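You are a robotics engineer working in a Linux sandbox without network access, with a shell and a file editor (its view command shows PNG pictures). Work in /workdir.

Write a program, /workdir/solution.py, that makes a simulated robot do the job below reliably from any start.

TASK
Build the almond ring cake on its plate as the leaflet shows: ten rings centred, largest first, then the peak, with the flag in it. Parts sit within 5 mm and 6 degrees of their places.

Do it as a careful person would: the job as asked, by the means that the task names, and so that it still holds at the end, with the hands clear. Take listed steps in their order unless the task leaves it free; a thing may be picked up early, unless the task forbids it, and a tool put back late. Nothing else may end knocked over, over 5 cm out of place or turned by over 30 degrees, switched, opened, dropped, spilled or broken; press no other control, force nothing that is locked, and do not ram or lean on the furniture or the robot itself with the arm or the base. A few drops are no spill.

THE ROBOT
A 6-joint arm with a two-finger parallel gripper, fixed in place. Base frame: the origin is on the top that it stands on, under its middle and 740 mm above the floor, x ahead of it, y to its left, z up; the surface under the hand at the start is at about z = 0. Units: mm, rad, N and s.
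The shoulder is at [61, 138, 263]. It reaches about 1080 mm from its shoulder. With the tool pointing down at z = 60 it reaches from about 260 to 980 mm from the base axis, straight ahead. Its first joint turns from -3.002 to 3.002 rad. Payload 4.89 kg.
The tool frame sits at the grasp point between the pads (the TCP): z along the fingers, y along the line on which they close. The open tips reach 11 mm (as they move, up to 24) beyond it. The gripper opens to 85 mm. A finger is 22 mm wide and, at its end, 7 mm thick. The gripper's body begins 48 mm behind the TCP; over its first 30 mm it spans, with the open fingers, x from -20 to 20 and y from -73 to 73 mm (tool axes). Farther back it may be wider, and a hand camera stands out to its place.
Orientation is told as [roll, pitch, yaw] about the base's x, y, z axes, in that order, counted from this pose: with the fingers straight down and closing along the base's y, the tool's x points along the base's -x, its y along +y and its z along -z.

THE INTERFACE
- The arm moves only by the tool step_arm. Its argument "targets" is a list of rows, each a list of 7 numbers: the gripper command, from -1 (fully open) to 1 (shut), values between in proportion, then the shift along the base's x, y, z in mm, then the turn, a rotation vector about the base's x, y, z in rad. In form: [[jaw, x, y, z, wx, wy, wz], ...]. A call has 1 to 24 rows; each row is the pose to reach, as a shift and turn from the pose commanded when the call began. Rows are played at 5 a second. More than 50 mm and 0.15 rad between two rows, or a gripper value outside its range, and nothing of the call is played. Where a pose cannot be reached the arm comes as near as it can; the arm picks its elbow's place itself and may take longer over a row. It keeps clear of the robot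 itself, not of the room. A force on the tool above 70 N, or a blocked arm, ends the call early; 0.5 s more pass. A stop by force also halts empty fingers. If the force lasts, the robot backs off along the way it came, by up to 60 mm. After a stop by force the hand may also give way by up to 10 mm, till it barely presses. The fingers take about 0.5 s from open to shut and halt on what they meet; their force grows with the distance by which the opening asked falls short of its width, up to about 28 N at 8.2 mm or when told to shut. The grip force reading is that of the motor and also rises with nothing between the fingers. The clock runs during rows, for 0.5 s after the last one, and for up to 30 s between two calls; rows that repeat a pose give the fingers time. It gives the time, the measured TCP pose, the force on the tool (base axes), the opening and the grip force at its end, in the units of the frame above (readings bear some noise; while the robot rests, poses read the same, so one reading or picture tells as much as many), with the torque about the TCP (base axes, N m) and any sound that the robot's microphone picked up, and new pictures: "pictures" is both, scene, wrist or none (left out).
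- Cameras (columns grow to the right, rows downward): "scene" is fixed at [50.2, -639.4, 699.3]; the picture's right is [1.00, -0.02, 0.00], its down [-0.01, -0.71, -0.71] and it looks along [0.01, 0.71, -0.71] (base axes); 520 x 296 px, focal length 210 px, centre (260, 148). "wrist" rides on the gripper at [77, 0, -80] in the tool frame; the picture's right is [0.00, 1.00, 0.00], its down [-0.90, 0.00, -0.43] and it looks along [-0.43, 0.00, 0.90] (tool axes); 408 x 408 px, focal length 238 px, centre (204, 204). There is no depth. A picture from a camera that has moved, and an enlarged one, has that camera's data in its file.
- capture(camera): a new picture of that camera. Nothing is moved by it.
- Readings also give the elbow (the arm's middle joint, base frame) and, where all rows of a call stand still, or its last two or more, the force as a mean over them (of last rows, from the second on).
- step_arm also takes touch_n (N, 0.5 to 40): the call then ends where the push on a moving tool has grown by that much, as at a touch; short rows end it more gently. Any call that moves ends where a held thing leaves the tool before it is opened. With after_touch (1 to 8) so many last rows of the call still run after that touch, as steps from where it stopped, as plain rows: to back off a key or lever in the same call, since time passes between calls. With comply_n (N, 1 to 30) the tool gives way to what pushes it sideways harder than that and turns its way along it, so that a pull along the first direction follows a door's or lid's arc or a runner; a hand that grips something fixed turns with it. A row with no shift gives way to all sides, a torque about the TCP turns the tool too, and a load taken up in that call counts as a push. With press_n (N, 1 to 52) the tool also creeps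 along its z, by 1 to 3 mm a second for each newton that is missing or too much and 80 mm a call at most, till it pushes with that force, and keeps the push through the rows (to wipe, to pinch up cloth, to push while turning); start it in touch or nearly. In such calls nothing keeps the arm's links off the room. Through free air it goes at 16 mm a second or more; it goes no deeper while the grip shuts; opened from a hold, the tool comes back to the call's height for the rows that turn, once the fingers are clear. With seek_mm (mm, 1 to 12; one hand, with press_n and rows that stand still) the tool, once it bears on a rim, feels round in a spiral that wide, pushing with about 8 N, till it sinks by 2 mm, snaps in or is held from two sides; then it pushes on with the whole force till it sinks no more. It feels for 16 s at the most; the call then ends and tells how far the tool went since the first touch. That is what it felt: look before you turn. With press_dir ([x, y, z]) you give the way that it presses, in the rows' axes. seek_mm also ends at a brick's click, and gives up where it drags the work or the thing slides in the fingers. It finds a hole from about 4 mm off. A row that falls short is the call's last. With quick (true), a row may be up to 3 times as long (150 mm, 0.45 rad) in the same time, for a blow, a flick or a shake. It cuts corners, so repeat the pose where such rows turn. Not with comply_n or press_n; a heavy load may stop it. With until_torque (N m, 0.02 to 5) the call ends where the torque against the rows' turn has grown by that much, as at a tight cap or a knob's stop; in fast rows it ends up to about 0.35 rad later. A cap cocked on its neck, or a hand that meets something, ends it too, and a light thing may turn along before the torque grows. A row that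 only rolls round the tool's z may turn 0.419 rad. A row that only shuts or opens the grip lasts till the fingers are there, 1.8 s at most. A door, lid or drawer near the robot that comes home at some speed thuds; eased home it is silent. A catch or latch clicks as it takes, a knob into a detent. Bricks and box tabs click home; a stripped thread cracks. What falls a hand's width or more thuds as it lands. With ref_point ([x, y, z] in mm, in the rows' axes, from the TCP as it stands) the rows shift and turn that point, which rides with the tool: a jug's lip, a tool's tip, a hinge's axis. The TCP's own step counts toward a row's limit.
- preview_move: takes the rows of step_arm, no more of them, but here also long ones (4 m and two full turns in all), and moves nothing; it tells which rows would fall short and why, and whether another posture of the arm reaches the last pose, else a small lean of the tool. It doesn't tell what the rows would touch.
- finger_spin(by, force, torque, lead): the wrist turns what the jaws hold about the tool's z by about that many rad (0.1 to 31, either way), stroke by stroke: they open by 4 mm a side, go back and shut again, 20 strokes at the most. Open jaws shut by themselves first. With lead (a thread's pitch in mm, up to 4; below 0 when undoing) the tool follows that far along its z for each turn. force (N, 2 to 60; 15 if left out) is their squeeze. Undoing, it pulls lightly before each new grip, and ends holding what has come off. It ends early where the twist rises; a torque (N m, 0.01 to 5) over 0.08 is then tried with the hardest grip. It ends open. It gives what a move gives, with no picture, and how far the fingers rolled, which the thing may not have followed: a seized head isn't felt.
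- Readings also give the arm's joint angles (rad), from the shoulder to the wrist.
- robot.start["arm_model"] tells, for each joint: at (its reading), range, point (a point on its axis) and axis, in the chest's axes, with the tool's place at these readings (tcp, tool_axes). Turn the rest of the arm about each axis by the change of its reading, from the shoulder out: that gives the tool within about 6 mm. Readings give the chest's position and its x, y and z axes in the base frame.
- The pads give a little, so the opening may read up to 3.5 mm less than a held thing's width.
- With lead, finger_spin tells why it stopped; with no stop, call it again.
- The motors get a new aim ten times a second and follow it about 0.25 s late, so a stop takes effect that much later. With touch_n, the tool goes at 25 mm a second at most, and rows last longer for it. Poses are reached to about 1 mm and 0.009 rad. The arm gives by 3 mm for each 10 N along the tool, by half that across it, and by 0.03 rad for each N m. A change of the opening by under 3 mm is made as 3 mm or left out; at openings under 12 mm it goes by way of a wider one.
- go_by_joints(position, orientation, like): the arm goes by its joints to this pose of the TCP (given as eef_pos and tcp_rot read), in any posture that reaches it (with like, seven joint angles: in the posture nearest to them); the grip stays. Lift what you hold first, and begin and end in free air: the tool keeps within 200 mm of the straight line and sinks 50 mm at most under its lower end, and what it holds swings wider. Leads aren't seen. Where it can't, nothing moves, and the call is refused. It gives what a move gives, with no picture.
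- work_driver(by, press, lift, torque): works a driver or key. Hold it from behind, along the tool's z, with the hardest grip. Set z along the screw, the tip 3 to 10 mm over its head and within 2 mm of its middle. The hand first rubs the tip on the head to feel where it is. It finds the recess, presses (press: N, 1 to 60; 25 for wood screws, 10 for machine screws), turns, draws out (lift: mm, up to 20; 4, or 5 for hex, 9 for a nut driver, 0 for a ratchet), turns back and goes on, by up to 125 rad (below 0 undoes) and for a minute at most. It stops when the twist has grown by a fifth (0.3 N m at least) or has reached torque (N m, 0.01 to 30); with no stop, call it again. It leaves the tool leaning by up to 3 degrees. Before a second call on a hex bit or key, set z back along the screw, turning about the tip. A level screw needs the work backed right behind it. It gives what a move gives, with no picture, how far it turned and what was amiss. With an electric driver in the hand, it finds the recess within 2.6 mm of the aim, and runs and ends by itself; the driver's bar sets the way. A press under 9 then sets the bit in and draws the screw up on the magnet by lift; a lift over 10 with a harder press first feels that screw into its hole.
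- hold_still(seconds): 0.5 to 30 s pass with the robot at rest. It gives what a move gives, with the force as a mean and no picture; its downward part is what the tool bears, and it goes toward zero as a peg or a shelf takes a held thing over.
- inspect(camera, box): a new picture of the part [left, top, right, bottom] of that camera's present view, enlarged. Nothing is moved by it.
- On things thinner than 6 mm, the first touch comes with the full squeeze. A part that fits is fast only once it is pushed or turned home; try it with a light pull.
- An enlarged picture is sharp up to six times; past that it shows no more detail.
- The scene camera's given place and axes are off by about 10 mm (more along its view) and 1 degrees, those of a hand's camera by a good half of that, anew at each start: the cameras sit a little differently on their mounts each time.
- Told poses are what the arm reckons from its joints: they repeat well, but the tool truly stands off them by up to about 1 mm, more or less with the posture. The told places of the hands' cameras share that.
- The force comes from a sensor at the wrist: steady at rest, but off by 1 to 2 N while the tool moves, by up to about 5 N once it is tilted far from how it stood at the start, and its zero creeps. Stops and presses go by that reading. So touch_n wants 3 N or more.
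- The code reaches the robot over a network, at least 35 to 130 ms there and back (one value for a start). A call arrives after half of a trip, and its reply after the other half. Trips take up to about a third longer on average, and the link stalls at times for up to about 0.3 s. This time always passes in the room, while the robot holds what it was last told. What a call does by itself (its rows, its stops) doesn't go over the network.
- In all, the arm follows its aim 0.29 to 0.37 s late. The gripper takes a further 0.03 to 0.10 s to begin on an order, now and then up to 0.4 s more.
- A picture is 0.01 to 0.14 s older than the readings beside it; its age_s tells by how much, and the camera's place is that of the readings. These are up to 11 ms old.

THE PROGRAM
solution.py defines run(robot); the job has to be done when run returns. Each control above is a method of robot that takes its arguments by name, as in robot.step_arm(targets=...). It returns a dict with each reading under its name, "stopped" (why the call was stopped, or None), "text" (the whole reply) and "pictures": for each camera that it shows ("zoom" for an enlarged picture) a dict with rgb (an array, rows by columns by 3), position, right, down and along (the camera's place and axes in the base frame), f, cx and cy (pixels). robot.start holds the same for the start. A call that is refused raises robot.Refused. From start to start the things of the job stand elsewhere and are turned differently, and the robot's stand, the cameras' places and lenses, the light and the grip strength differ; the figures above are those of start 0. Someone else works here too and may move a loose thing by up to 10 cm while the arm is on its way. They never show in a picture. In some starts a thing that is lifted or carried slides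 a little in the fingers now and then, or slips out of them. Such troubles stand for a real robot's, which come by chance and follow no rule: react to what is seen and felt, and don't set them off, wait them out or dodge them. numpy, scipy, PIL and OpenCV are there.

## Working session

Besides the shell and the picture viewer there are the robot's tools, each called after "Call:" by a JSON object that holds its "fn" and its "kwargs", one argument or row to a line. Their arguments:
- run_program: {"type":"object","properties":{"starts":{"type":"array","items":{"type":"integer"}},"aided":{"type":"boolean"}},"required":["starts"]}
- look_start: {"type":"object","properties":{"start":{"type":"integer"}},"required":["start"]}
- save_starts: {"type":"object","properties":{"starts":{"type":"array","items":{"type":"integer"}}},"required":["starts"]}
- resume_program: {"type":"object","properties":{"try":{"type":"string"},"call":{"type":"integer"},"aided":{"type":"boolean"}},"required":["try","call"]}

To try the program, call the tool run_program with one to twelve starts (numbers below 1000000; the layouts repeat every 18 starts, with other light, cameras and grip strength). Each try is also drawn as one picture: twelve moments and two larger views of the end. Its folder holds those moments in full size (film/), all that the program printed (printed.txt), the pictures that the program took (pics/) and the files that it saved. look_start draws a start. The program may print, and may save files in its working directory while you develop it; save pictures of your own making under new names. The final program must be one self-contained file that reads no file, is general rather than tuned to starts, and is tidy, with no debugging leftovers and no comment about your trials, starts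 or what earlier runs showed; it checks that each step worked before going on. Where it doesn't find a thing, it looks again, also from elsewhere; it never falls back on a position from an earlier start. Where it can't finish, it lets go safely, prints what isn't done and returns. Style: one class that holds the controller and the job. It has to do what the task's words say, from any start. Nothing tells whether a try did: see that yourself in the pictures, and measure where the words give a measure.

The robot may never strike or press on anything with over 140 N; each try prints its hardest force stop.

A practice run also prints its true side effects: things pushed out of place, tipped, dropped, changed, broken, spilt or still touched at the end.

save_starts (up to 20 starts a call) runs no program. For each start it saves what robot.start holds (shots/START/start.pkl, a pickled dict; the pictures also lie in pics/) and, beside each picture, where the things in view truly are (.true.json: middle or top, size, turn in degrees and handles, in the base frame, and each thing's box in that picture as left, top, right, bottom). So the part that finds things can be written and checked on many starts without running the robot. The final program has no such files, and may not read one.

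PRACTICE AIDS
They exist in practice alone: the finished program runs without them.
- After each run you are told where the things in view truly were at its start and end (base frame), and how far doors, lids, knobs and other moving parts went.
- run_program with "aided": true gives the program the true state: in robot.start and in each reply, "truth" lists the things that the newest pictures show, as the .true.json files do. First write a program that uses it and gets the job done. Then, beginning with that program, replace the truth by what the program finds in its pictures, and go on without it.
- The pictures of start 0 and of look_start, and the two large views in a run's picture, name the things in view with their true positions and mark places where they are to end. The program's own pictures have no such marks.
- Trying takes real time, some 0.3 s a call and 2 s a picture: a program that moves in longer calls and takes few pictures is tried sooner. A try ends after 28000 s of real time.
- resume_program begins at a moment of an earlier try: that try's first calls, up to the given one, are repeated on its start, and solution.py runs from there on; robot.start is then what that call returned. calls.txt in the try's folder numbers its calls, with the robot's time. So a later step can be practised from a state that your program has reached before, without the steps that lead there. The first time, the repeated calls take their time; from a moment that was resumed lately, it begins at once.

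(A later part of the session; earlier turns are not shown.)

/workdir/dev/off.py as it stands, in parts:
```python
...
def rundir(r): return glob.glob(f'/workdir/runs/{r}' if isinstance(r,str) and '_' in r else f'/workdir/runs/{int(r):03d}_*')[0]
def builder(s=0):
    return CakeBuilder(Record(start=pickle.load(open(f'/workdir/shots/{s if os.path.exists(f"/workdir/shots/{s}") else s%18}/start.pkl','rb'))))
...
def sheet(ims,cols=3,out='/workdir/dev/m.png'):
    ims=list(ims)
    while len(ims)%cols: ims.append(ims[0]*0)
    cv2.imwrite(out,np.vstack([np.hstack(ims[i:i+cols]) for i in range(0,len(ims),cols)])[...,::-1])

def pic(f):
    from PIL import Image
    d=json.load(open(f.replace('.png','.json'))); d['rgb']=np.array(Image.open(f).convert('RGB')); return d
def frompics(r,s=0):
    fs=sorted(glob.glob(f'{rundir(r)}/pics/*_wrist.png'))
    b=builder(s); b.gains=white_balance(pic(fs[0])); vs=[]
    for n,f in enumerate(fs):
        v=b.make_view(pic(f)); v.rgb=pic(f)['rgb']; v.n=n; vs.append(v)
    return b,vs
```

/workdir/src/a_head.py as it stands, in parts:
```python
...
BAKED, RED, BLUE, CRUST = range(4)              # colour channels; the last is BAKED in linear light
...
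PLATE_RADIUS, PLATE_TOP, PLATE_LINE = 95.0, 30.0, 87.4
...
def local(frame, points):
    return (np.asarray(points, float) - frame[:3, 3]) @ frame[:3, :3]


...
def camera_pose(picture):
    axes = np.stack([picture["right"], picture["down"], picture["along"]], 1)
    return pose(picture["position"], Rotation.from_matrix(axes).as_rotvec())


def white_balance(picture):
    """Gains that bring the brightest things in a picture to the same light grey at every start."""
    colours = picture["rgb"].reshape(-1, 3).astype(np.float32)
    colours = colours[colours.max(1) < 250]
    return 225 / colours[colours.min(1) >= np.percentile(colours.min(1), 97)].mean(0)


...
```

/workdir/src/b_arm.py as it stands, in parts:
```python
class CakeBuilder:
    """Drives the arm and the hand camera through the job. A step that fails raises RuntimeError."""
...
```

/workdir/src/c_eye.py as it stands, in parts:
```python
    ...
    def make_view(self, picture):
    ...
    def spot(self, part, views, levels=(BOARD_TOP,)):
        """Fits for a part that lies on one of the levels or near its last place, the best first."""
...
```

```bash
cd /workdir; sed -n 331,620p src/d_job.py; cat dev/log.py dev/off.py
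```

```text
            tips = grid((-8, 0, 8), np.array([-1, 1]) * (self.opening / 2 + 3.5), [tip_reach(self.opening)])
            self.snags = np.vstack([self.snags, balls(carry_over(self.hand, tips), 1.0)])
            raise RuntimeError(f"something is in the way of the fingers at the {part.name}")
        self.squeeze(part, grip.width)
        if not self.holding() or self.reading["opening"] > grip.width + 4:
            self.set_opening(grip.opening)
            raise RuntimeError(f"the fingers missed the {part.name}")
        self.held, self.hold, self.misses_with_hold = part, grip.hold, 0
        self.hold[:3, 3] += local(self.hand, grip.hand[:3, 3]) * (1, 0, 1)
        if part is self.flag and not end_to_end(self.hold):     # the pads turn the pole between them
            pole = self.hold[:3, 2]
            self.hold[:3, :3] = (pose(turn=np.cross(pole, unit(pole * (1, 0, 1)))) @ self.hold)[:3, :3]

    def gauge_grip(self):
        """Shuts the empty fingers, whose full force tells how hard they squeeze soft things."""
        self.set_opening(0)
        self.firmness = max((self.reading["gripper_force"] - 10) / 4.5, 2.0)
        self.set_opening(FULLY_OPEN)

    def squeeze(self, part, width):
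        """Closes the fingers so that they hold a part steadily and leave no dent in it.

        The fingers make no small steps, so they open a little before a new try.
        """
        wall = part is not self.flag and width < 2 * RING_WALL
        narrowest = width - (part.radius / 43 if wall else 4.3)
        self.set_opening(narrowest - FIRM / self.firmness)
        for _ in range(2):
            if self.reading["gripper_force"] <= WEAK:
                closer = min(self.opening - 1, self.reading["opening"] - 1.3 * FIRM / self.firmness)
                self.set_opening(self.reading["opening"] + 4)
                self.set_opening(closer)

    def lift(self):
        """Lifts the part just taken; one that lies under the plate's rim is drawn out first."""
        body = carry_over(self.hand @ self.hold, self.held.body[:, :3]) - self.plate.pose[:3, 3]
        under = (PLATE_RADIUS + self.held.body[:, 3] - np.hypot(body[:, 0], body[:, 1]))[body[:, 2] < -3]
        if under.max(initial=-99) > -2:
            outward = unit(body.mean(0) * (1, 1, 0))
            self.move(pose(outward * (under.max() + 5) + 2 * UP) @ self.hand, 4.0, 2 * TOUCH)
        self.rise(LIFT)

    def lower(self, goal):
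        """Goes down to a pose, the last of the way slowly; tells how far above it a touch stops the tool."""
        near = pose(min(8.0, (self.hand - goal)[2, 3]) * UP) @ goal
        touched = self.play(self.line(self.hand, near, 5.0) + self.line(near, goal, 3.0), TOUCH)
        return (self.hand - goal)[2, 3] if touched else 0.0

    # ------------------------------------------------------------------ setting a part down

    def measure_hold(self):
        """Notes how the held part sits in the fingers; gives the view, or None if it tells nothing."""
        part, view = self.held, self.snap()
        part.pose = start = view.hand @ self.hold
        if part is self.flag and edge_on(local(start, self.camera(view)[:3, 3]), 0.25):
            return None
        doubt = PINCHED_FLAG if part is self.flag else PINCHED_CAKE
        found = self.fit(part, [view], start, 3.0, doubt)
        if found.share < CERTAIN:
            pinch_point = view.hand @ pose((tip_reach(view.opening) - 5) * UP)
            starts = [pinch_point @ pose((x, 0, z), (0, turn, 0)) @ np.linalg.inv(pinch_point) @ start
                      for x, z, turn in itertools.product((-5, 0, 5), (0, 5), (-0.2, 0, 0.2))]
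            found = max([found] + [self.fit(part, [view], each, 5.0, doubt) for each in starts],
                        key=lambda fit: fit.share)
        slides = carry_over(found.pose, part.body[:, :3]) - carry_over(start, part.body[:, :3])
        if found.share > SURE and np.linalg.norm(slides, axis=1).mean() > (0.5 if part is self.flag else 1.8):
            part.pose, self.hold = found.pose, np.linalg.inv(view.hand) @ found.pose
        return view

    def setting(self, target, hold):
        """The best tool pose that sets a part, held so, on target, turned anyhow about the upright."""
        hands = np.array([pose(target[:3, 3]) @ spin(yaw) @ pose(-target[:3, 3]) @ target @ np.linalg.inv(hold)
                          for yaw in np.radians(range(0, 360, 10))])
        back = hands @ pose((0, 0, -HOVER))
        room = np.min([self.clearance(each, at_work=True) for each in (hands, back, pose(HOVER * UP) @ hands)], 0)
        angles = self.posture(hands).angles
        cost = (0.15 * abs(angles - self.posture(self.hand[None]).angles).sum(1) + 0.15 * abs(angles[:, 3])
                + abs(angles[:, 2]) + 4 * np.maximum(1 - room / 70, 0) ** 2)
        return hands[np.where(room > 8, cost, np.inf).argmin()] if room.max() > 8 else None

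    def bring(self, target, height):
        """Carries the held part over a target; gives the tool pose that sets it there."""
        goal = self.setting(target, self.hold)
        if goal is None:
            raise RuntimeError(f"the {self.held.name} cannot be set down as it is held")
        self.travel(pose(height * UP) @ goal)
        return goal

    def go_beside_plate(self):
        """Holds the part next to the plate, where the camera sees it against the work top."""
        middle, around = (self.hand @ self.hold)[:3, 3], spokes(24)
        shifts = (self.plate.pose[:3, 3] + around * (PLATE_RADIUS + self.held.radius + 12) - middle) * (1, 1, 0)
        hands = np.array([pose(shift) @ self.hand for shift in shifts])
        cost = np.linalg.norm(shifts, axis=1) + 40 * (around @ self.hand[:3, 0])
        if self.on_plate(pose(middle), self.held.radius) or cost.min() > 60:
            for hand in hands[np.argsort(cost)[:10]]:
                way = self.route(self.hand, hand) if self.clearance([hand])[0] > 5 else None
                if way is not None:
                    self.play(way)
                    return

    def set_down(self, way, gap):
        """Follows a way that ends a gap over the held part's place and lets go, unless it meets something."""
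        part = self.held
        if self.play(way, TOUCH, let_go=True):
            if (self.hand - way[-1])[2, 3] > 6:
                self.cake_in_doubt |= self.on_plate(self.hand @ self.hold)
                raise RuntimeError(f"the {part.name} met something above its place")
            self.play([pose(1.5 * UP) @ self.hand], let_go=True)
        part.pose = pose(-gap * UP) @ part.pose
        if part is self.flag:
            self.move(self.hand @ pose((0, 0, -HOVER)), 8.0)
        else:
            self.rise(HOVER)

    def drop_in_place(self, goal):
        """Lets the held part go just above where a tool pose would set it, so that nothing is pressed."""
        self.set_down(self.line(self.hand, pose(LET_GO * UP) @ goal, 5.0), LET_GO)

    def put_on_cake(self):
        """Brings the held part over its seat, checks that neither has moved, and sets it there."""
        part = self.held
        self.misses_with_hold += 1
        self.go_beside_plate()
        before = self.measure_hold()
        goal = self.bring(pose(self.seat(part)), APPROACH + 8 * (part is self.flag))
        view = self.snap()
        if before is not None and self.has_slid(before, view):
            raise RuntimeError(f"the {part.name} has slid in the fingers")
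        plate = self.fit(self.plate, [view], self.plate.pose, 5.0, LEVEL)
        if plate.seen > 40 and (plate.share < LIKELY or np.linalg.norm((plate.pose - self.plate.pose)[:2, 3]) > 3):
            self.cake_in_doubt = True
            raise RuntimeError("the plate has moved")
        if part is not self.flag:
            self.drop_in_place(goal)
        elif self.find_mouth(view):
            self.plant_flag()
        else:
            self.cake_in_doubt = True
            raise RuntimeError("the hole in the peak is not to be seen")

    def plant_flag(self):
        """Sets the held flag upright in the peak, and draws the peak to the middle with the pin.

        The hole is wider than the pin, and the cloth's weight tips the flag unless it is let go
        without a drop, with the pin against the side of the hole that is away from the cloth.
        """
        now = self.hand @ self.hold
        perch = carry_over(self.peak.pose, (PEAK_HEIGHT + BEAD_HALF) * UP)
        resting = now[2, 3] - 4 * tilt_of(now) - 0.3        # a leaning bead stands on its rim
        height = min(resting, perch[2] + headroom(self.hold))
        middle, cloth = np.append(self.plate.pose[:2, 3], height), righted(now)[:3, 0]
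        places = [(*perch[:2], max(now[2, 3], height + 1.2)), (*perch[:2], height + 1.2),
                  middle + 1.5 * cloth + 1.2 * UP, middle - 1.2 * cloth + 1.2 * UP, middle - 1.4 * cloth]
        corners = [self.hand] + [pose(place - now[:3, 3]) @ righted(now) @ np.linalg.inv(self.hold)
                                 for place in places]
        way = [hand for a, b in zip(corners[:-1], corners[1:]) for hand in self.line(a, b, 1.3) + [b]]
        self.set_down(way, height - perch[2])

    def free_place(self, part):
        """A spot on the work top with room for a part; by choice one where a ring has lain."""
        places = np.array([(a + b) / 2 for a, b in itertools.combinations_with_replacement(self.first_places, 2)])
        between = np.array([a is not b for a, b in itertools.combinations_with_replacement(self.first_places, 2)])
        room = self.distance_from_things(places + 8 * UP) - part.radius
        for other in self.things():
            room = np.minimum(room, np.linalg.norm((places - other.pose[:3, 3])[:, :2], axis=1)
                              - other.radius - part.radius)
        reach = np.linalg.norm((places - self.arm.base)[:, :2], axis=1)
        way = np.linalg.norm(places - self.hand[:3, 3], axis=1)
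        return places[np.argmax(np.minimum(room, 40) - 20 * between - way / 30 - abs(reach - 600) / 15)]

    def put_aside(self):
        """Lays the held part on a free spot; the flag as flat as the hand can turn it."""
        part, attitudes = self.held, [np.eye(4)]
        if part is self.flag:
            self.measure_hold()
            attitudes = [spin(0, lean) @ TOOL_DOWN @ self.hold for lean in np.linspace(-0.8, 0.8, 17)]
            for attitude in attitudes:
                attitude[:3, 3] = 0
                attitude[2, 3] = (part.body[:, 3] - carry_over(attitude, part.body[:, :3])[:, 2]).max()
        place = pose(self.free_place(part))
        attitudes.sort(key=lambda each: abs(each[2, 2]) + 0.3 * abs(each[2, 0]))
        targets = [place @ attitude for attitude in attitudes]
        target = next((each for each in targets if self.setting(each, self.hold) is not None), targets[0])
        target = self.bring(target, APPROACH) @ self.hold
        self.measure_hold()
        self.drop_in_place(target @ np.linalg.inv(self.hold))

    def let_go_by_feel(self):
        """Lowers the hand till it touches something, and opens it."""
        self.held = None
        self.move(pose((BOARD_TOP + FULLY_OPEN / 3 - self.hand[2, 3]) * UP) @ self.hand, 5.0, TOUCH)
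        self.set_opening(self.reading["opening"] + 12)

    def clear_hand(self):
        self.rise(max(SAFE_HEIGHT - self.hand[2, 3], 1), 30)

    # ------------------------------------------------------------------ the job

    def in_place(self, part):
        """Whether a part sits well; after some tries, whether it sits well enough."""
        slack, lean = (3.8, UPRIGHT) if self.tries < 8 else (4.4, 0.09)
        return self.seated(part, slack, lean) and (part is not self.flag or self.seated(self.peak, slack, 0.1))

    def advance(self):
        """Counts the next part if it is in its place, else does the next step towards that."""
        part = self.parts[self.level]
        self.tries += 1
        if self.held is None:
            self.opening = FULLY_OPEN
            self.locate(part)
            if self.in_place(part) and not self.cake_in_doubt:
                self.level, self.tries = self.level + 1, 0
                return
            planted = part is self.flag and self.planted()
            on_plate = self.on_plate(part.pose)
            if self.cake_in_doubt and (planted or self.seated(part, 5.0, UPRIGHT) or not on_plate):
                self.inspect_cake()
                return
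            self.cake_in_doubt |= on_plate and not planted
            self.pick(self.lying_on(part))
            if planted:
                self.plant_flag()
                return
            self.lift()
        if (self.held is part and not self.cake_in_doubt and self.misses_with_hold < 4
                and self.can_seat(part, self.hold)):
            self.put_on_cake()
        else:
            self.put_aside()

    def build(self):
        troubled = False
        for _ in range(120):
            try:
                if troubled:
                    troubled = False
                    self.rise(LIFT)
                if self.level < len(self.parts):
                    self.advance()
                    continue
                self.inspect_cake()
                if self.level == len(self.parts):
                    return
            except RuntimeError as trouble:
                print(f"Trying again: {trouble}.")
                troubled = True
            if self.tries > 20:
                break
        raise LookupError("it will not stay in its place")

    def attempt(self, step):
        try:
            step()
        except Exception as trouble:
            print(f"Stopped: {trouble}.")
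            return False
        return True

    def work(self):
        """Does the job, or as much of it as can be done, and leaves the hand empty and clear."""
        if self.attempt(self.survey):
            self.attempt(self.build)
        for release in (self.put_aside, self.let_go_by_feel):
            if self.held is not None:
                self.attempt(release)
        self.attempt(self.clear_hand)
        if self.leaflet_home is not None and not self.attempt(self.put_leaflet_back):
            print("Not done: the leaflet is not back in its place.")
        self.attempt(self.clear_hand)
        if self.level < len(self.parts):
            print("Not done: " + ", ".join(part.name for part in self.parts[self.level:]) + ".")


def run(robot):
    CakeBuilder(robot).work()


# ---------------------------------------------------------------- development logging
import pickle, signal, time, traceback
np.set_printoptions(precision=1, suppress=True, linewidth=200)


class Logged(CakeBuilder):
    count = 0
    truth = None

    def say(self, *a):
        print(f"[{self.reading['clock']:.0f}s p{self.count} c{self.robot.calls}]", *a)

    def snap(self):
        o = self.robot.capture(camera="wrist")
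        self.truth = o.get("truth")
        pic = o["pictures"]["wrist"]
        self.count += 1
        state = dict(pic=pic, reading={k: v for k, v in self.reading.items() if k not in ("pictures",)}, truth=self.truth,
                     gains=self.gains, least=self.least_swing, mount=self.mount, leaflet=self.leaflet, level=self.level, hold=self.hold, opening=self.opening,
                     held=None if self.held is None else self.held.name, snags=self.snags,
                     poses=[p.pose for p in [self.plate] + self.parts])
        pickle.dump(state, open(f"v{self.count:03d}.pkl", "wb"))
        return self.make_view(pic)

    shorts = 0

    def play(self, hands, *a, **k):
        try:
            return super().play(hands, *a, **k)
        except RuntimeError as e:
            if "short" in str(e) or "early" in str(e):
                self.shorts += 1
                if self.shorts < 4:
                    self.say("  SHORT", self.reading["text"][:500].replace("\n", " | "), "joints", np.round(self.reading["joint angles"], 2).tolist(),
                             "goal", hands[-1][:3, 3], self.posture(hands[-1][None]).angles[0] * 57.3)
                    pickle.dump((hands, self.reading["eef_pos"], self.reading["tcp_rot"]), open(f"short{self.shorts}.pkl", "wb"))
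            raise

    def true_of(self, part):
        for t in self.truth or []:
            if "size" not in t:
                continue
            if (part.kind == "ring" and t["name"] == "almond ring" and abs(t["size"][0] + 1 - 2 * part.radius) < 3
                    or part.kind != "ring" and t["name"].endswith(part.kind)):
                return t

    def vs(self, part, frame):
        if frame is None:
            return "none"
        mid = {"ring": (0, 0, 8), "peak": (0, 0, 12.5), "flag": (14.35, 0, 6.75), "plate": (0, 0, -15)}[part.kind]
        c = carry_over(frame, mid)
        t = self.true_of(part)
        s = f"{c} t{np.degrees(tilt_of(frame)):.1f}"
        if t:
            s += f" err{c - t['centre']} T{t['tilt']}"
        return s

    def fit(self, part, views, *a):
        self.last_fit = super().fit(part, views, *a)
        self.fits.append(self.last_fit)
        return self.last_fit

    fits = []

    def best(self, part):
        f = max(self.fits, key=lambda f: f.share)
        return f"n{len(self.fits)} share {f.share:.2f}/{f.seen} {self.vs(part, f.pose)}"

    def survey(self):
        t = time.process_time()
        super().survey()
        self.say("survey", f"{time.process_time() - t:.0f}s", "mount", self.mount[:3, 3], cv2.Rodrigues(self.mount[:3, :3])[0].ravel() * 1000,
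                 "plate", self.vs(self.plate, self.plate.pose), "leaflet", None if self.leaflet is None else carry_over(self.leaflet, [0, 100, 0]),
                 "missing", [p.name for p in self.parts if p.pose is None])

    def close_look(self, part, yaw):
        self.fits = []
        self.noted = False
        ok = super().close_look(part, yaw)
        if not self.noted:
            self.note(part)
        if not ok:
            self.say("  close look FAILED", part.name)
        return ok

    def note(self, part):
        self.noted = True
        self.say("look", part.name, self.best(part), "seat-off", part.pose[:3, 3] - self.seat(part) if self.on_plate(part.pose) else "")

    def check_neighbours(self, part, views):
        self.note(part)
        super().check_neighbours(part, views)
        if part is self.flag and self.on_plate(part.pose):
            self.say("  peak", self.vs(self.peak, self.peak.pose), "off", self.peak.pose[:3, 3] - self.seat(self.peak),
                     "bead", local(righted(part.pose), self.peak.pose[:3, 3]) * -1)

    def choose_grip(self, part):
        g = super().choose_grip(part)
        self.say("  grip", part.name, f"cost {g.cost:.1f}", "angles", self.posture(g.hand[None]).angles[0] * 57.3, f"room {self.clearance([g.hand], g.opening, True)[0]:.0f}")
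        return g

    def measure_hold(self):
        self.fits = []
        old = self.hold
        view = super().measure_hold()
        d = np.linalg.inv(old) @ self.hold
        if view is None:
            self.say("  hold edge-on", self.vs(self.held, self.held.pose))
            return view
        self.say("  hold", "same" if old is self.hold else f"SLID {self.hold[:3, 3] - old[:3, 3]} {np.degrees(tilt_of(d)):.0f}deg", self.best(self.held), "| was", self.vs(self.held, self.hand @ old).split(" t")[-1], "F", self.reading["gripper_force"])
        return view

    def has_slid(self, before, after):
        r = super().has_slid(before, after)
        self.say("  hover", "SLID" if r else "same", self.vs(self.held, self.hand @ self.hold))
        return r

    def find_mouth(self, view):
        old = self.peak.pose[:2, 3].copy()
        r = super().find_mouth(view)
        self.say("  mouth", r, self.peak.pose[:2, 3] - old, f"headroom {headroom(self.hold):.1f}")
        return r

    def set_down(self, way, gap):
        c = self.robot.calls
        try:
            super().set_down(way, gap)
        finally:
            if self.robot.calls - c != 1 + (len(way) + 27) // 24:
                self.say("  set_down calls", self.robot.calls - c, self.reading["stopped"])

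    def shift_leaflet(self, by):
        self.say("shift leaflet", f"{by:.0f}", self.leaf())
        r = super().shift_leaflet(by)
        self.say("shifted", self.leaf())
        return r

    KEEP = ("opening mount hand_in_camera gains leaflet leaflet_home least_swing level tries cake_in_doubt hold snags holder misses_with_hold firmness first_places count").split()

    def advance(self):
        state = {k: getattr(self, k) for k in self.KEEP}
        state.update(poses=[p.pose for p in [self.plate] + self.parts], held=self.held and self.held.name, calls=self.robot.calls,
                     start={k: self.robot.start[k] for k in ('arm_model', 'chest position')})
        pickle.dump(state, open(f"s{self.robot.calls:04d}.pkl", "wb"))
        super().advance()

    def restore(self, state):
        self.firmness = 3.5
        for k in self.KEEP:
            if k in state:
                setattr(self, k, state[k])
        for p, frame in zip([self.plate] + self.parts, state["poses"]):
            p.pose = frame
        self.held = next((p for p in self.parts if p.name == state["held"]), None)
        self.robot.calls = state["calls"]
        self.survey = lambda: None

    def attempt(self, step):
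        def traced():
            try:
                step()
            except Exception:
                print("".join(traceback.format_exc().splitlines(True)[-9:]))
                raise
        return super().attempt(traced)

    def verdict(self):
        truth = self.robot.capture(camera="scene").get("truth")
        if not truth:
            return
        self.truth = truth
        plate = self.true_of(self.plate)
        out = []
        for p in self.parts:
            t = self.true_of(p)
            if t is None:
                out.append("?")
                continue
            c = np.array(t["centre"]) - np.array(plate["centre"])
            if p.kind == "flag":
                c[:2] -= 14.35 * np.array([np.cos(np.radians(t["yaw"])), np.sin(np.radians(t["yaw"]))])
            out.append(f"{np.hypot(*c[:2]):.0f}/{c[2] - 15 - p.seat - {'ring': 8, 'peak': 12.5, 'flag': 6.75}[p.kind]:.0f}/{t['tilt']}")
        print("TRUE off/z/tilt", " ".join(out))

    def leaf(self):
        c = carry_over(self.leaflet, [0, 96.5, 133])
        s = f"{c} {np.degrees(np.arctan2(self.leaflet[1, 0], self.leaflet[0, 0])):.1f} limit {self.least_swing:.2f}"
        for t in self.robot.capture(camera="scene").get("truth") or []:
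            if "leaflet" in t["name"]:
                s += f" true {t['centre']} {t['yaw']} {t['tilt']}"
        return s

    def inspect_cake(self):
        self.fits = []
        level = self.level
        super().inspect_cake()
        self.say("inspect", level, "->", self.level, " ".join(f"{f.share:.2f}/{f.seen}" for f in self.fits[len(self.fits) - level:]))
        self.say("   offs", " ".join(f"{np.linalg.norm((p.pose[:3, 3] - self.seat(p))[:2]):.1f}" for p in self.parts[:level]))

    def find_holder(self, views):
        super().find_holder(views)
        self.say("  holder", self.holder[:, :2].mean(0) - self.flag.pose[:2, 3] if len(self.holder) else None)

    def lower(self, goal):
        r = super().lower(goal)
        self.say("  lower", f"left {r:.1f}", (self.hand - goal)[:3, 3], "F", self.reading["contact_force"], (self.reading["stopped"] or "")[:40])
        return r

    def squeeze(self, part, width):
        self.forces = []
        super().squeeze(part, width)
        self.say("  squeeze", f"w{width:.1f} asked {self.opening:.1f}", self.reading["opening"], self.forces[::2])

    forces = []

    def set_opening(self, *a):
        super().set_opening(*a)
        self.forces.append(self.reading["gripper_force"])

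    def lose(self):
        self.say("  LOST", self.held.name, self.reading["eef_pos"], self.reading["stopped"], self.reading.get("sound"), self.reading["opening"])
        super().lose()


class Counting:
    def __init__(self, robot):
        self._r, self.calls = robot, 0

    def __getattr__(self, name):
        value = getattr(self._r, name)
        if name in ("step_arm", "capture", "inspect", "hold_still", "go_by_joints", "preview_move"):
            def call(**kw):
                self.calls += 1
                signal.setitimer(signal.ITIMER_VIRTUAL, 200)
                if self.calls > 1500:
                    raise SystemError("too many calls")
                return value(**kw)
            return call
        return value


STATE = None


def run(robot):
    import contextlib
    with open("log.txt", "w", buffering=1) as log, contextlib.redirect_stdout(log):
        logged_run(robot)


def logged_run(robot):
    def stuck(*_):
        raise SystemError("stuck")
    try:
        signal.signal(signal.SIGVTALRM, stuck)
    except ValueError:
        print("no watchdog")
        signal.setitimer = lambda *a: None
    counting = Counting(robot)
    if STATE:
        import base64
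        state = pickle.loads(base64.b64decode(STATE))
        counting.start = {**state["start"], **robot.start, "pictures": robot.capture(camera="wrist")["pictures"]}
    b = Logged(counting)
    if STATE:
        b.restore(state)
    try:
        b.work()
    except Exception:
        traceback.print_exc(file=__import__("sys").stdout)
    b.say("END level", b.level, f"cpu {time.process_time():.0f}")
    b.verdict()
    signal.setitimer(signal.ITIMER_VIRTUAL, 0)
import sys,pickle,json,time,numpy as np,cv2,glob,os
exec(open('/workdir/src/a_head.py').read()+open('/workdir/src/b_arm.py').read()+open('/workdir/src/c_eye.py').read()+open('/workdir/src/d_job.py').read())
np.set_printoptions(precision=1,suppress=True,linewidth=180)
def rundir(r): return glob.glob(f'/workdir/runs/{r}' if isinstance(r,str) and '_' in r else f'/workdir/runs/{int(r):03d}_*')[0]
def builder(s=0):
    return CakeBuilder(Record(start=pickle.load(open(f'/workdir/shots/{s if os.path.exists(f"/workdir/shots/{s}") else s%18}/start.pkl','rb'))))
def load(r,n,b=None):
    """view n of run r; sets b to the state at that picture"""
    st=pickle.load(open(f'{rundir(r)}/v{n:03d}.pkl','rb'))
    b=b or builder(int(rundir(r).split('start')[-1]))
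    b.reading=st['reading']; b.gains=st.get('gains',b.gains); b.least_swing=st.get('least',-np.pi); b.mount=st['mount']; b.leaflet=st['leaflet']; b.level=st['level']; b.hold=st['hold']; b.opening=st['opening']; b.snags=st['snags']
    for p,T in zip([b.plate]+b.parts,st['poses']): p.pose=T
    b.held=next((p for p in b.parts if p.name==st['held']),None)
    v=b.make_view(st['pic']); v.rgb=st['pic']['rgb']; v.truth=st['truth']; v.n=n
    return b,v
def true_of(v,part):
    for t in v.truth or []:
        if 'size' in t and (part.kind=='ring' and t['name']=='almond ring' and abs(t['size'][0]+1-2*part.radius)<3 or part.kind!='ring' and t['name'].endswith(part.kind)): return t
def draw(b,v,items,sc=2):
    im=cv2.resize(v.rgb,None,fx=sc,fy=sc,interpolation=cv2.INTER_CUBIC)
    for part,T in items:
        if T is None: continue
        X,N,ch=outline(part,local(T,b.camera(v)[:3,3]))
        for u in (b.project(v,carry_over(T,X))+.5)*sc:
            if abs(u).max()<5000: cv2.circle(im,(int(u[0]),int(u[1])),1,(0,0,255),-1)
        e=b.edges(v,part,T,2.); ok=abs(b.misses(e,T))<0.45+0.6*e.pixel
        for u,k in zip((b.project(v,e.places)+.5)*sc,ok): cv2.circle(im,(int(u[0]),int(u[1])),1,(0,255,0) if k else (255,0,255),-1)
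    cv2.putText(im,str(v.n),(3,14),0,0.5,(255,0,0),2)
    return im
def sheet(ims,cols=3,out='/workdir/dev/m.png'):
    ims=list(ims)
    while len(ims)%cols: ims.append(ims[0]*0)
    cv2.imwrite(out,np.vstack([np.hstack(ims[i:i+cols]) for i in range(0,len(ims),cols)])[...,::-1])

def pic(f):
    from PIL import Image
    d=json.load(open(f.replace('.png','.json'))); d['rgb']=np.array(Image.open(f).convert('RGB')); return d
def frompics(r,s=0):
    fs=sorted(glob.glob(f'{rundir(r)}/pics/*_wrist.png'))
    b=builder(s); b.gains=white_balance(pic(fs[0])); vs=[]
    for n,f in enumerate(fs):
        v=b.make_view(pic(f)); v.rgb=pic(f)['rgb']; v.n=n; vs.append(v)
    return b,vs
```

```bash
cd /workdir; ls runs/052_start294 runs/052_start294/pics | head -60; cat runs/052_start294/printed.txt; cat > dev/t1.py <<'E'
exec(open('/workdir/dev/off.py').read())
b,vs=frompics('052_start294')
print(b.gains,len(vs))
sheet([v.rgb for v in vs[:6]],3)
E
python dev/t1.py; ls shots
```

```text
runs/052_start294:
calls.txt
film
film.png
pics
printed.txt
solution.py

runs/052_start294/pics:
000_scene.json
000_scene.png
000_wrist.json
000_wrist.png
004_wrist.json
004_wrist.png
006_wrist.json
006_wrist.png
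009_wrist.json
009_wrist.png
013_wrist.json
013_wrist.png
016_wrist.json
016_wrist.png
018_wrist.json
018_wrist.png
021_wrist.json
021_wrist.png
025_wrist.json
025_wrist.png
029_wrist.json
029_wrist.png
032_wrist.json
032_wrist.png
034_wrist.json
034_wrist.png
037_wrist.json
037_wrist.png
Stopped: the plate or the leaflet is not to be seen.
Not done: 140 mm ring, 130 mm ring, 120 mm ring, 110 mm ring, 100 mm ring, 90 mm ring, 80 mm ring, 70 mm ring, 60 mm ring, 50 mm ring, peak, flag.
[0.9 1.  1.1] 13
0
1
10
100
101
102
103
104
105
106
107
108
109
11
110
111
112
113
114
115
116
117
118
119
12
13
14
15
16
17
2
3
4
5
6
7
8
9
```

View /workdir/dev/m.png

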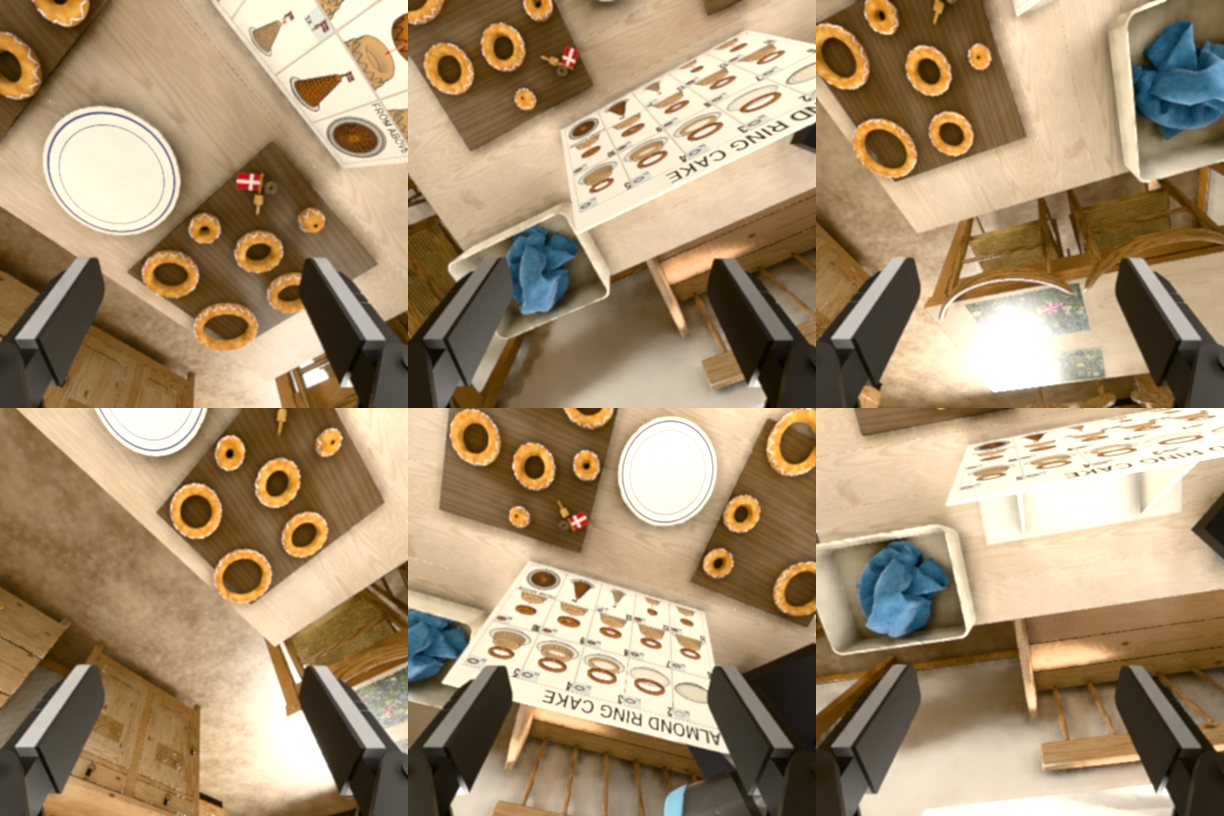

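```bash
cd /workdir; ls -d runs/05[0-2]_* runs/04[6-9]_* | tr '\n' ' '; cat > dev/t1.py <<'E'
exec(open('/workdir/dev/off.py').read())
orig=CakeBuilder.make_view
def mv(k,t):
    def f(self,picture):
        v=orig(self,picture); v.colours[...,BLUE]-=k*np.maximum(v.red-t,0); return v
    return f
runs=sorted(glob.glob('/workdir/runs/052_*'))+sorted(glob.glob('/workdir/runs/051_*'))
for r in runs:
    r=os.path.basename(r); s=int(r.split('start')[-1]); out=[]
    for k,t in ((0,190),(0.7,190),(0.5,150),(1.0,200)):
        CakeBuilder.make_view=mv(k,t)
        fs=sorted(glob.glob(f'{rundir(r)}/pics/*_wrist.png'))[:5]
        b=builder(s%18); b.gains=white_balance(pic(fs[0])); vs=[b.make_view(pic(f)) for f in fs]
        fits=b.spot(b.plate,vs[1:],[PLATE_TOP])
        out.append(' '.join(f'{f.share:.2f}' for f in fits[:2]).ljust(10))
    print(r.ljust(14),np.round(b.gains,2).tolist(),' | '.join(out))
E
python dev/t1.py
```

```text
runs/046_start53 runs/047_start17 runs/048_start36 runs/048_start37 runs/048_start38 runs/048_start53 runs/048_start56 runs/048_start57 runs/048_start60 runs/048_start63 runs/048_start66 runs/048_start7 runs/049_start63 runs/050_start56 runs/051_start76 runs/051_start77 runs/051_start80 runs/051_start81 runs/051_start82 runs/051_start83 runs/051_start85 runs/051_start86 runs/051_start87 runs/051_start88 runs/052_start180 runs/052_start199 runs/052_start218 runs/052_start237 runs/052_start256 runs/052_start275 runs/052_start294 runs/052_start313 runs/052_start332 runs/052_start351 052_start180   [0.9599999785423279, 0.9800000190734863, 1.0399999618530273] 0.72 0.61  | 0.72 0.60  | 0.72 0.62  | 0.72 0.60 
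052_start199   [0.9800000190734863, 0.9800000190734863, 1.0] 0.80 0.16  | 0.80 0.31  | 0.80 0.22  | 0.80 0.27 
052_start218   [0.949999988079071, 1.0, 1.0700000524520874] 0.89 0.88  | 0.89 0.86  | 0.90 0.89  | 0.86 0.86 
052_start237   [1.1699999570846558, 1.2200000286102295, 1.2899999618530273] 0.75 0.75  | 0.75 0.75  | 0.76 0.76  | 0.75 0.75 
052_start256   [1.149999976158142, 1.2100000381469727, 1.2699999809265137] 0.72 0.72  | 0.72 0.71  | 0.72 0.72  | 0.72 0.72 
052_start275   [1.0800000429153442, 1.1399999856948853, 1.2100000381469727] 0.73 0.73  | 0.74 0.74  | 0.74 0.73  | 0.74 0.73 
052_start294   [0.9399999976158142, 1.0, 1.1100000143051147]            | 0.89 0.25  | 0.87 0.25  | 0.94 0.26 
052_start313   [0.949999988079071, 1.0700000524520874, 1.2300000190734863] 0.67 0.67  | 0.67 0.67  | 0.67 0.67  | 0.68 0.68 
052_start332   [1.100000023841858, 1.0800000429153442, 1.1200000047683716] 0.78 0.78  | 0.78 0.78  | 0.78 0.77  | 0.78 0.78 
052_start351   [0.9800000190734863, 1.0099999904632568, 1.100000023841858] 0.71 0.29  | 0.71 0.47  | 0.72 0.44  | 0.71 0.47 
051_start76    [1.0499999523162842, 1.059999942779541, 1.1299999952316284] 0.76 0.36  | 0.76 0.42  | 0.76 0.50  | 0.76 0.40 
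051_start77    [1.100000023841858, 1.0499999523162842, 1.0299999713897705] 1.00 1.00  | 1.00 1.00  | 1.00 1.00  | 1.00 1.00 
051_start80    [1.0099999904632568, 0.9599999785423279, 0.9700000286102295] 1.00 0.23  | 1.00 0.45  | 1.00 0.36  | 1.00 0.36 
051_start81    [1.0099999904632568, 1.0700000524520874, 1.1200000047683716] 1.00 0.17  | 1.00 0.26  | 1.00 0.24  | 1.00 0.24 
051_start82    [1.0800000429153442, 1.1200000047683716, 1.159999966621399] 0.90       | 0.90 0.35  | 0.91 0.35  | 0.90 0.35 
051_start83    [0.9700000286102295, 0.9599999785423279, 0.949999988079071] 0.70 0.70  | 0.70 0.70  | 0.70 0.70  | 0.71 0.70 
051_start85    [1.059999942779541, 1.0499999523162842, 1.1100000143051147] 0.72 0.71  | 0.71 0.42  | 0.71 0.43  | 0.71 0.43 
051_start86    [0.9300000071525574, 0.9399999976158142, 0.9800000190734863] 0.69 0.69  | 0.70 0.69  | 0.69 0.69  | 0.69 0.69 
051_start87    [1.159999966621399, 1.1699999570846558, 1.190000057220459] 0.99 0.99  | 0.99 0.99  | 0.98 0.98  | 0.99 0.99 
051_start88    [0.9800000190734863, 1.0299999713897705, 1.090000033378601] 1.00 0.99  | 1.00 0.99  | 1.00 1.00  | 1.00 0.98 
```

```bash
cd /workdir; sed -n 92,116p runs/052_start332/calls.txt | cut -c1-330; sort runs/052_start332/printed.txt | uniq -c; ls -d runs/05[3-9]_* runs/06*; cat runs/061*/printed.txt | cut -c1-300 | head -40; cat solution.py | head -60
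```

```text
92 195.4 s capture
93 200.9 s step_arm
94 203.8 s step_arm
95 203.8 s capture
96 207.5 s step_arm
97 207.6 s capture
98 210.1 s step_arm
99 210.2 s capture
100 212.1 s step_arm
101 216.3 s step_arm
102 216.4 s capture
103 220.1 s step_arm
104 220.1 s capture
105 223.9 s step_arm
106 225.8 s step_arm
107 226.6 s step_arm
108 228.5 s step_arm
109 229.4 s step_arm
110 230.5 s step_arm
111 231.3 s step_arm
112 232.2 s step_arm
113 233.1 s step_arm
114 233.9 s step_arm
115 234.8 s step_arm
116 235.7 s step_arm
      1 Not done: 120 mm ring, 110 mm ring, 100 mm ring, 90 mm ring, 80 mm ring, 70 mm ring, 60 mm ring, 50 mm ring, peak, flag.
      1 Stopped: it will not stay in its place.
      2 Stopped: the arm fell short of its goal.
      1 Trying again: the 120 mm ring has moved.
    115 Trying again: the arm fell short of its goal.
runs/053_start218
runs/053_start332
runs/054_start218
runs/055_start218
runs/056_start218
runs/057_start218
runs/058_start218
runs/059_start218
runs/059_start36
runs/059_start38
runs/059_start57
runs/060_start218
runs/061_start332
clock: 223.9
eef_pos: [96.1, -373.9, 140.9]
tcp_rot: [0.459, 0.195, -1.283]
contact_force: [-0.8, 0.3, 0.3]
moment: [-0.02, -0.09, -0.04]
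opening: 85.2
gripper_force: 0.0
joint angles: [-1.997, 0.162, 0.0, 2.224, 1.939, 1.347, -0.719]
elbow: [37.9, -66.0, 681.9]
out of reach, approached as far as the arm can: row 14 (row 14: the arm would meet the robot's body; short by 11.0 mm and 0.052 rad)
joints allow a turn about the tool's z of: [3.665, -2.269]
chest position: [-0.0, 0.1, 262.9]
chest axes: [[1.0, 0.0, 0.0], [0.0, 1.0, 0.0], [0.0, 0.0, 1.0]]
[0, 0, 30] every row is in reach
[0, 0, -30] would fall short: row 1 (row 1: the arm would meet the robot's body; short by 23.0 mm and 0.0 rad; no clear posture reaches the last pose from here; it does with the tool turned by [-0.07, 0.244, 0.052] rad about the base axes)
[30, 0, 0] every row is in reach
[0, -30, 0] every row is in reach
clock: 225.3
eef_pos: [96.3, -373.6, 170.3]
tcp_rot: [0.459, 0.195, -1.283]
contact_force: [-0.5, -0.2, 0.3]
moment: [0.05, -0.06, 0.0]
opening: 85.2
gripper_force: 0.1
joint angles: [-1.997, 0.101, 0.0, 2.192, 1.847, 1.349, -0.719]
elbow: [49.0, -42.0, 685.9]
joints allow a turn about the tool's z of: [3.665, -2.269]
chest position: [-0.0, 0.1, 262.9]
chest axes: [[1.0, 0.0, 0.0], [0.0, 1.0, 0.0], [0.0, 0.0, 1.0]]
def run(robot):
    print(robot.start["text"][:900])
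    for shift in ([0, 0, 30], [0, 0, -30], [30, 0, 0], [0, -30, 0]):
        print(shift, robot.preview_move(targets=[[-1, *shift, 0, 0, 0]])["text"][:400])
    print(robot.step_arm(targets=[[-1, 0, 0, 10 * k, 0, 0, 0] for k in (1, 2, 3)])["text"][:500])
```

```bash
cd /workdir; python - <<'E'
exec(open('/workdir/dev/off.py').read())
b=builder(8); print(b.arm); 
import pprint; pprint.pprint(b.robot.start['arm_model'])
from PIL import Image
ims=[np.array(Image.open(f'/workdir/shots/{s}/pics/000_scene.png').convert('RGB')) if os.path.exists(f'/workdir/shots/{s}/pics/000_scene.png') else None for s in (8,)]
print(glob.glob('/workdir/shots/8/*'),glob.glob('/workdir/shots/8/pics/*'), glob.glob('/workdir/runs/052_start332/film/*'))
E
```

```text
namespace(base=array([ 60.,   0., 263.]), upper=np.float64(424.99480275914556), fore=np.float64(391.98891524046815), upper_offset=np.float64(137.99268), fore_offset=np.float64(6.952230000000001), offset=np.float64(134.03402), wrist=np.float64(99.94532000000001), hand=np.float64(241.99298), limits=array([[-3. ,  3. ],
       [-1.7,  2. ],
       [ 0. ,  2.9],
       [-1.2,  4.8],
       [-3. ,  3. ],
       [-3.1,  3.1]]))
{'at': [-0.53372, -0.05707, 0.0, 2.02004, 1.96297, 1.57115, -0.5339],
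 'axis': [[0.0, 0.0, 1.0],
          [0.5088, 0.8609, 0.0],
          [0.0, 0.0, 0.0],
          [0.5088, 0.8609, 0.0],
          [-0.5088, -0.8609, 0.0],
          [-0.8609, 0.5088, 0.0001],
          [-0.0002, -0.0002, -1.0]],
 'point': [[60.0, 0.0, 0.0],
           [130.2, 118.8, 0.0],
           [130.2, 118.8, 0.0],
           [42.7, 18.3, 424.3],
           [354.6, -165.9, 274.5],
           [419.2, -56.6, 274.5],
           [505.2, -107.5, 174.5]],
 'range': [[-2.96706, 2.96706],
           [-1.65806, 1.95477],
           [0.0, 0.0],
           [0.03491, 2.86234],
           [-1.15192, 4.76475],
           [-2.96706, 2.96706],
           [-3.05433, 3.05433]],
 'slides': [False, False, False, False, False, False, False],
 'tcp': [505.2, -107.5, 32.5],
 'tool_axes': [[-1.0, -0.0001, 0.0002],
               [-0.0001, 1.0, -0.0002],
               [-0.0002, -0.0002, -1.0]]}
['/workdir/shots/8/start.pkl', '/workdir/shots/8/pics'] ['/workdir/shots/8/pics/000_wrist.true.json', '/workdir/shots/8/pics/000_scene.png', '/workdir/shots/8/pics/000_wrist.json', '/workdir/shots/8/pics/000_scene.json', '/workdir/shots/8/pics/000_scene.true.json', '/workdir/shots/8/pics/000_wrist.png'] ['/workdir/runs/052_start332/film/11_329s.png', '/workdir/runs/052_start332/film/06_138s.png', '/workdir/runs/052_start332/film/04_87s.png', '/workdir/runs/052_start332/film/09_241s.png', '/workdir/runs/052_start332/film/08_204s.png', '/workdir/runs/052_start332/film/00_0s.png', '/workdir/runs/052_start332/film/05_106s.png', '/workdir/runs/052_start332/film/01_19s.png', '/workdir/runs/052_start332/film/10_283s.png', '/workdir/runs/052_start332/film/02_42s.png', '/workdir/runs/052_start332/film/03_64s.png', '/workdir/runs/052_start332/film/07_169s.png']
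```

```bash
cd /workdir; python - <<'E'
from PIL import Image
a=Image.open('runs/052_start332/film/09_241s.png'); b=Image.open('shots/8/pics/000_scene.png'); print(a.size,b.size)
b=b.resize((b.width*2,b.height*2),Image.LANCZOS)
im=Image.new('RGB',(max(a.width,b.width),a.height+b.height)); im.paste(a,(0,0)); im.paste(b,(0,a.height)); im.save('dev/m.png')
E
```

```text
(640, 400) (520, 296)
```

View /workdir/dev/m.png

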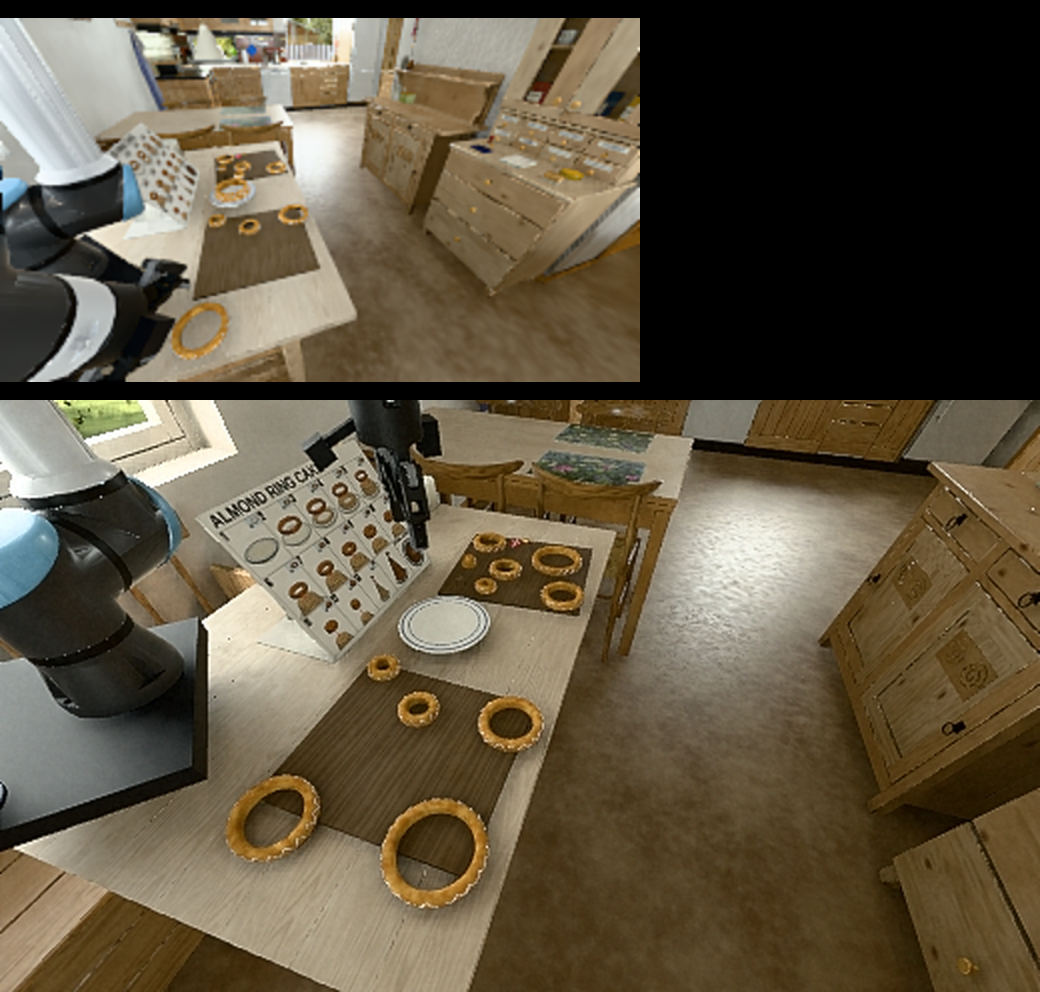

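```bash
cd /workdir; python - <<'E'
exec(open('/workdir/dev/off.py').read())
ims=[]
for s in (8,0,3,12):
    p=pic(f'/workdir/shots/{s}/pics/000_scene.png'); T=camera_pose(p)
    if s==8:
        for u in ((103.5,111),(103.5,187.5),(0,214)):
            r=T[:3,:3]@np.append((np.array(u)-(p['cx'],p['cy']))/p['f'],1); print(T[:3,3]+r*(100-T[2,3])/r[2])
    im=cv2.resize(p['rgb'],None,fx=2,fy=2,interpolation=cv2.INTER_CUBIC)
    for z,c in ((100,(255,0,0)),(0,(0,255,0))):
        P=np.array([(-160,-160,z),(160,-160,z),(160,160,z),(-160,160,z)],float); q=local(T,P); q=(q[:,:2]/q[:,2:]*p['f']+(p['cx'],p['cy']))*2
        cv2.polylines(im,[q.astype(np.int32)],True,c,1)
    ims.append(im[:,:700]); print(s,p['position'])
sheet(ims,2)
E
```

```text
[174.7 115.6 100. ]
[ 172.4 -233.6  100. ]
[ -38.6 -198.6  100. ]
8 [404.7, -641.2, 538.7]
0 [50.2, -639.4, 699.3]
3 [60.9, -495.2, 540.8]
12 [402.5, -638.9, 540.4]
```

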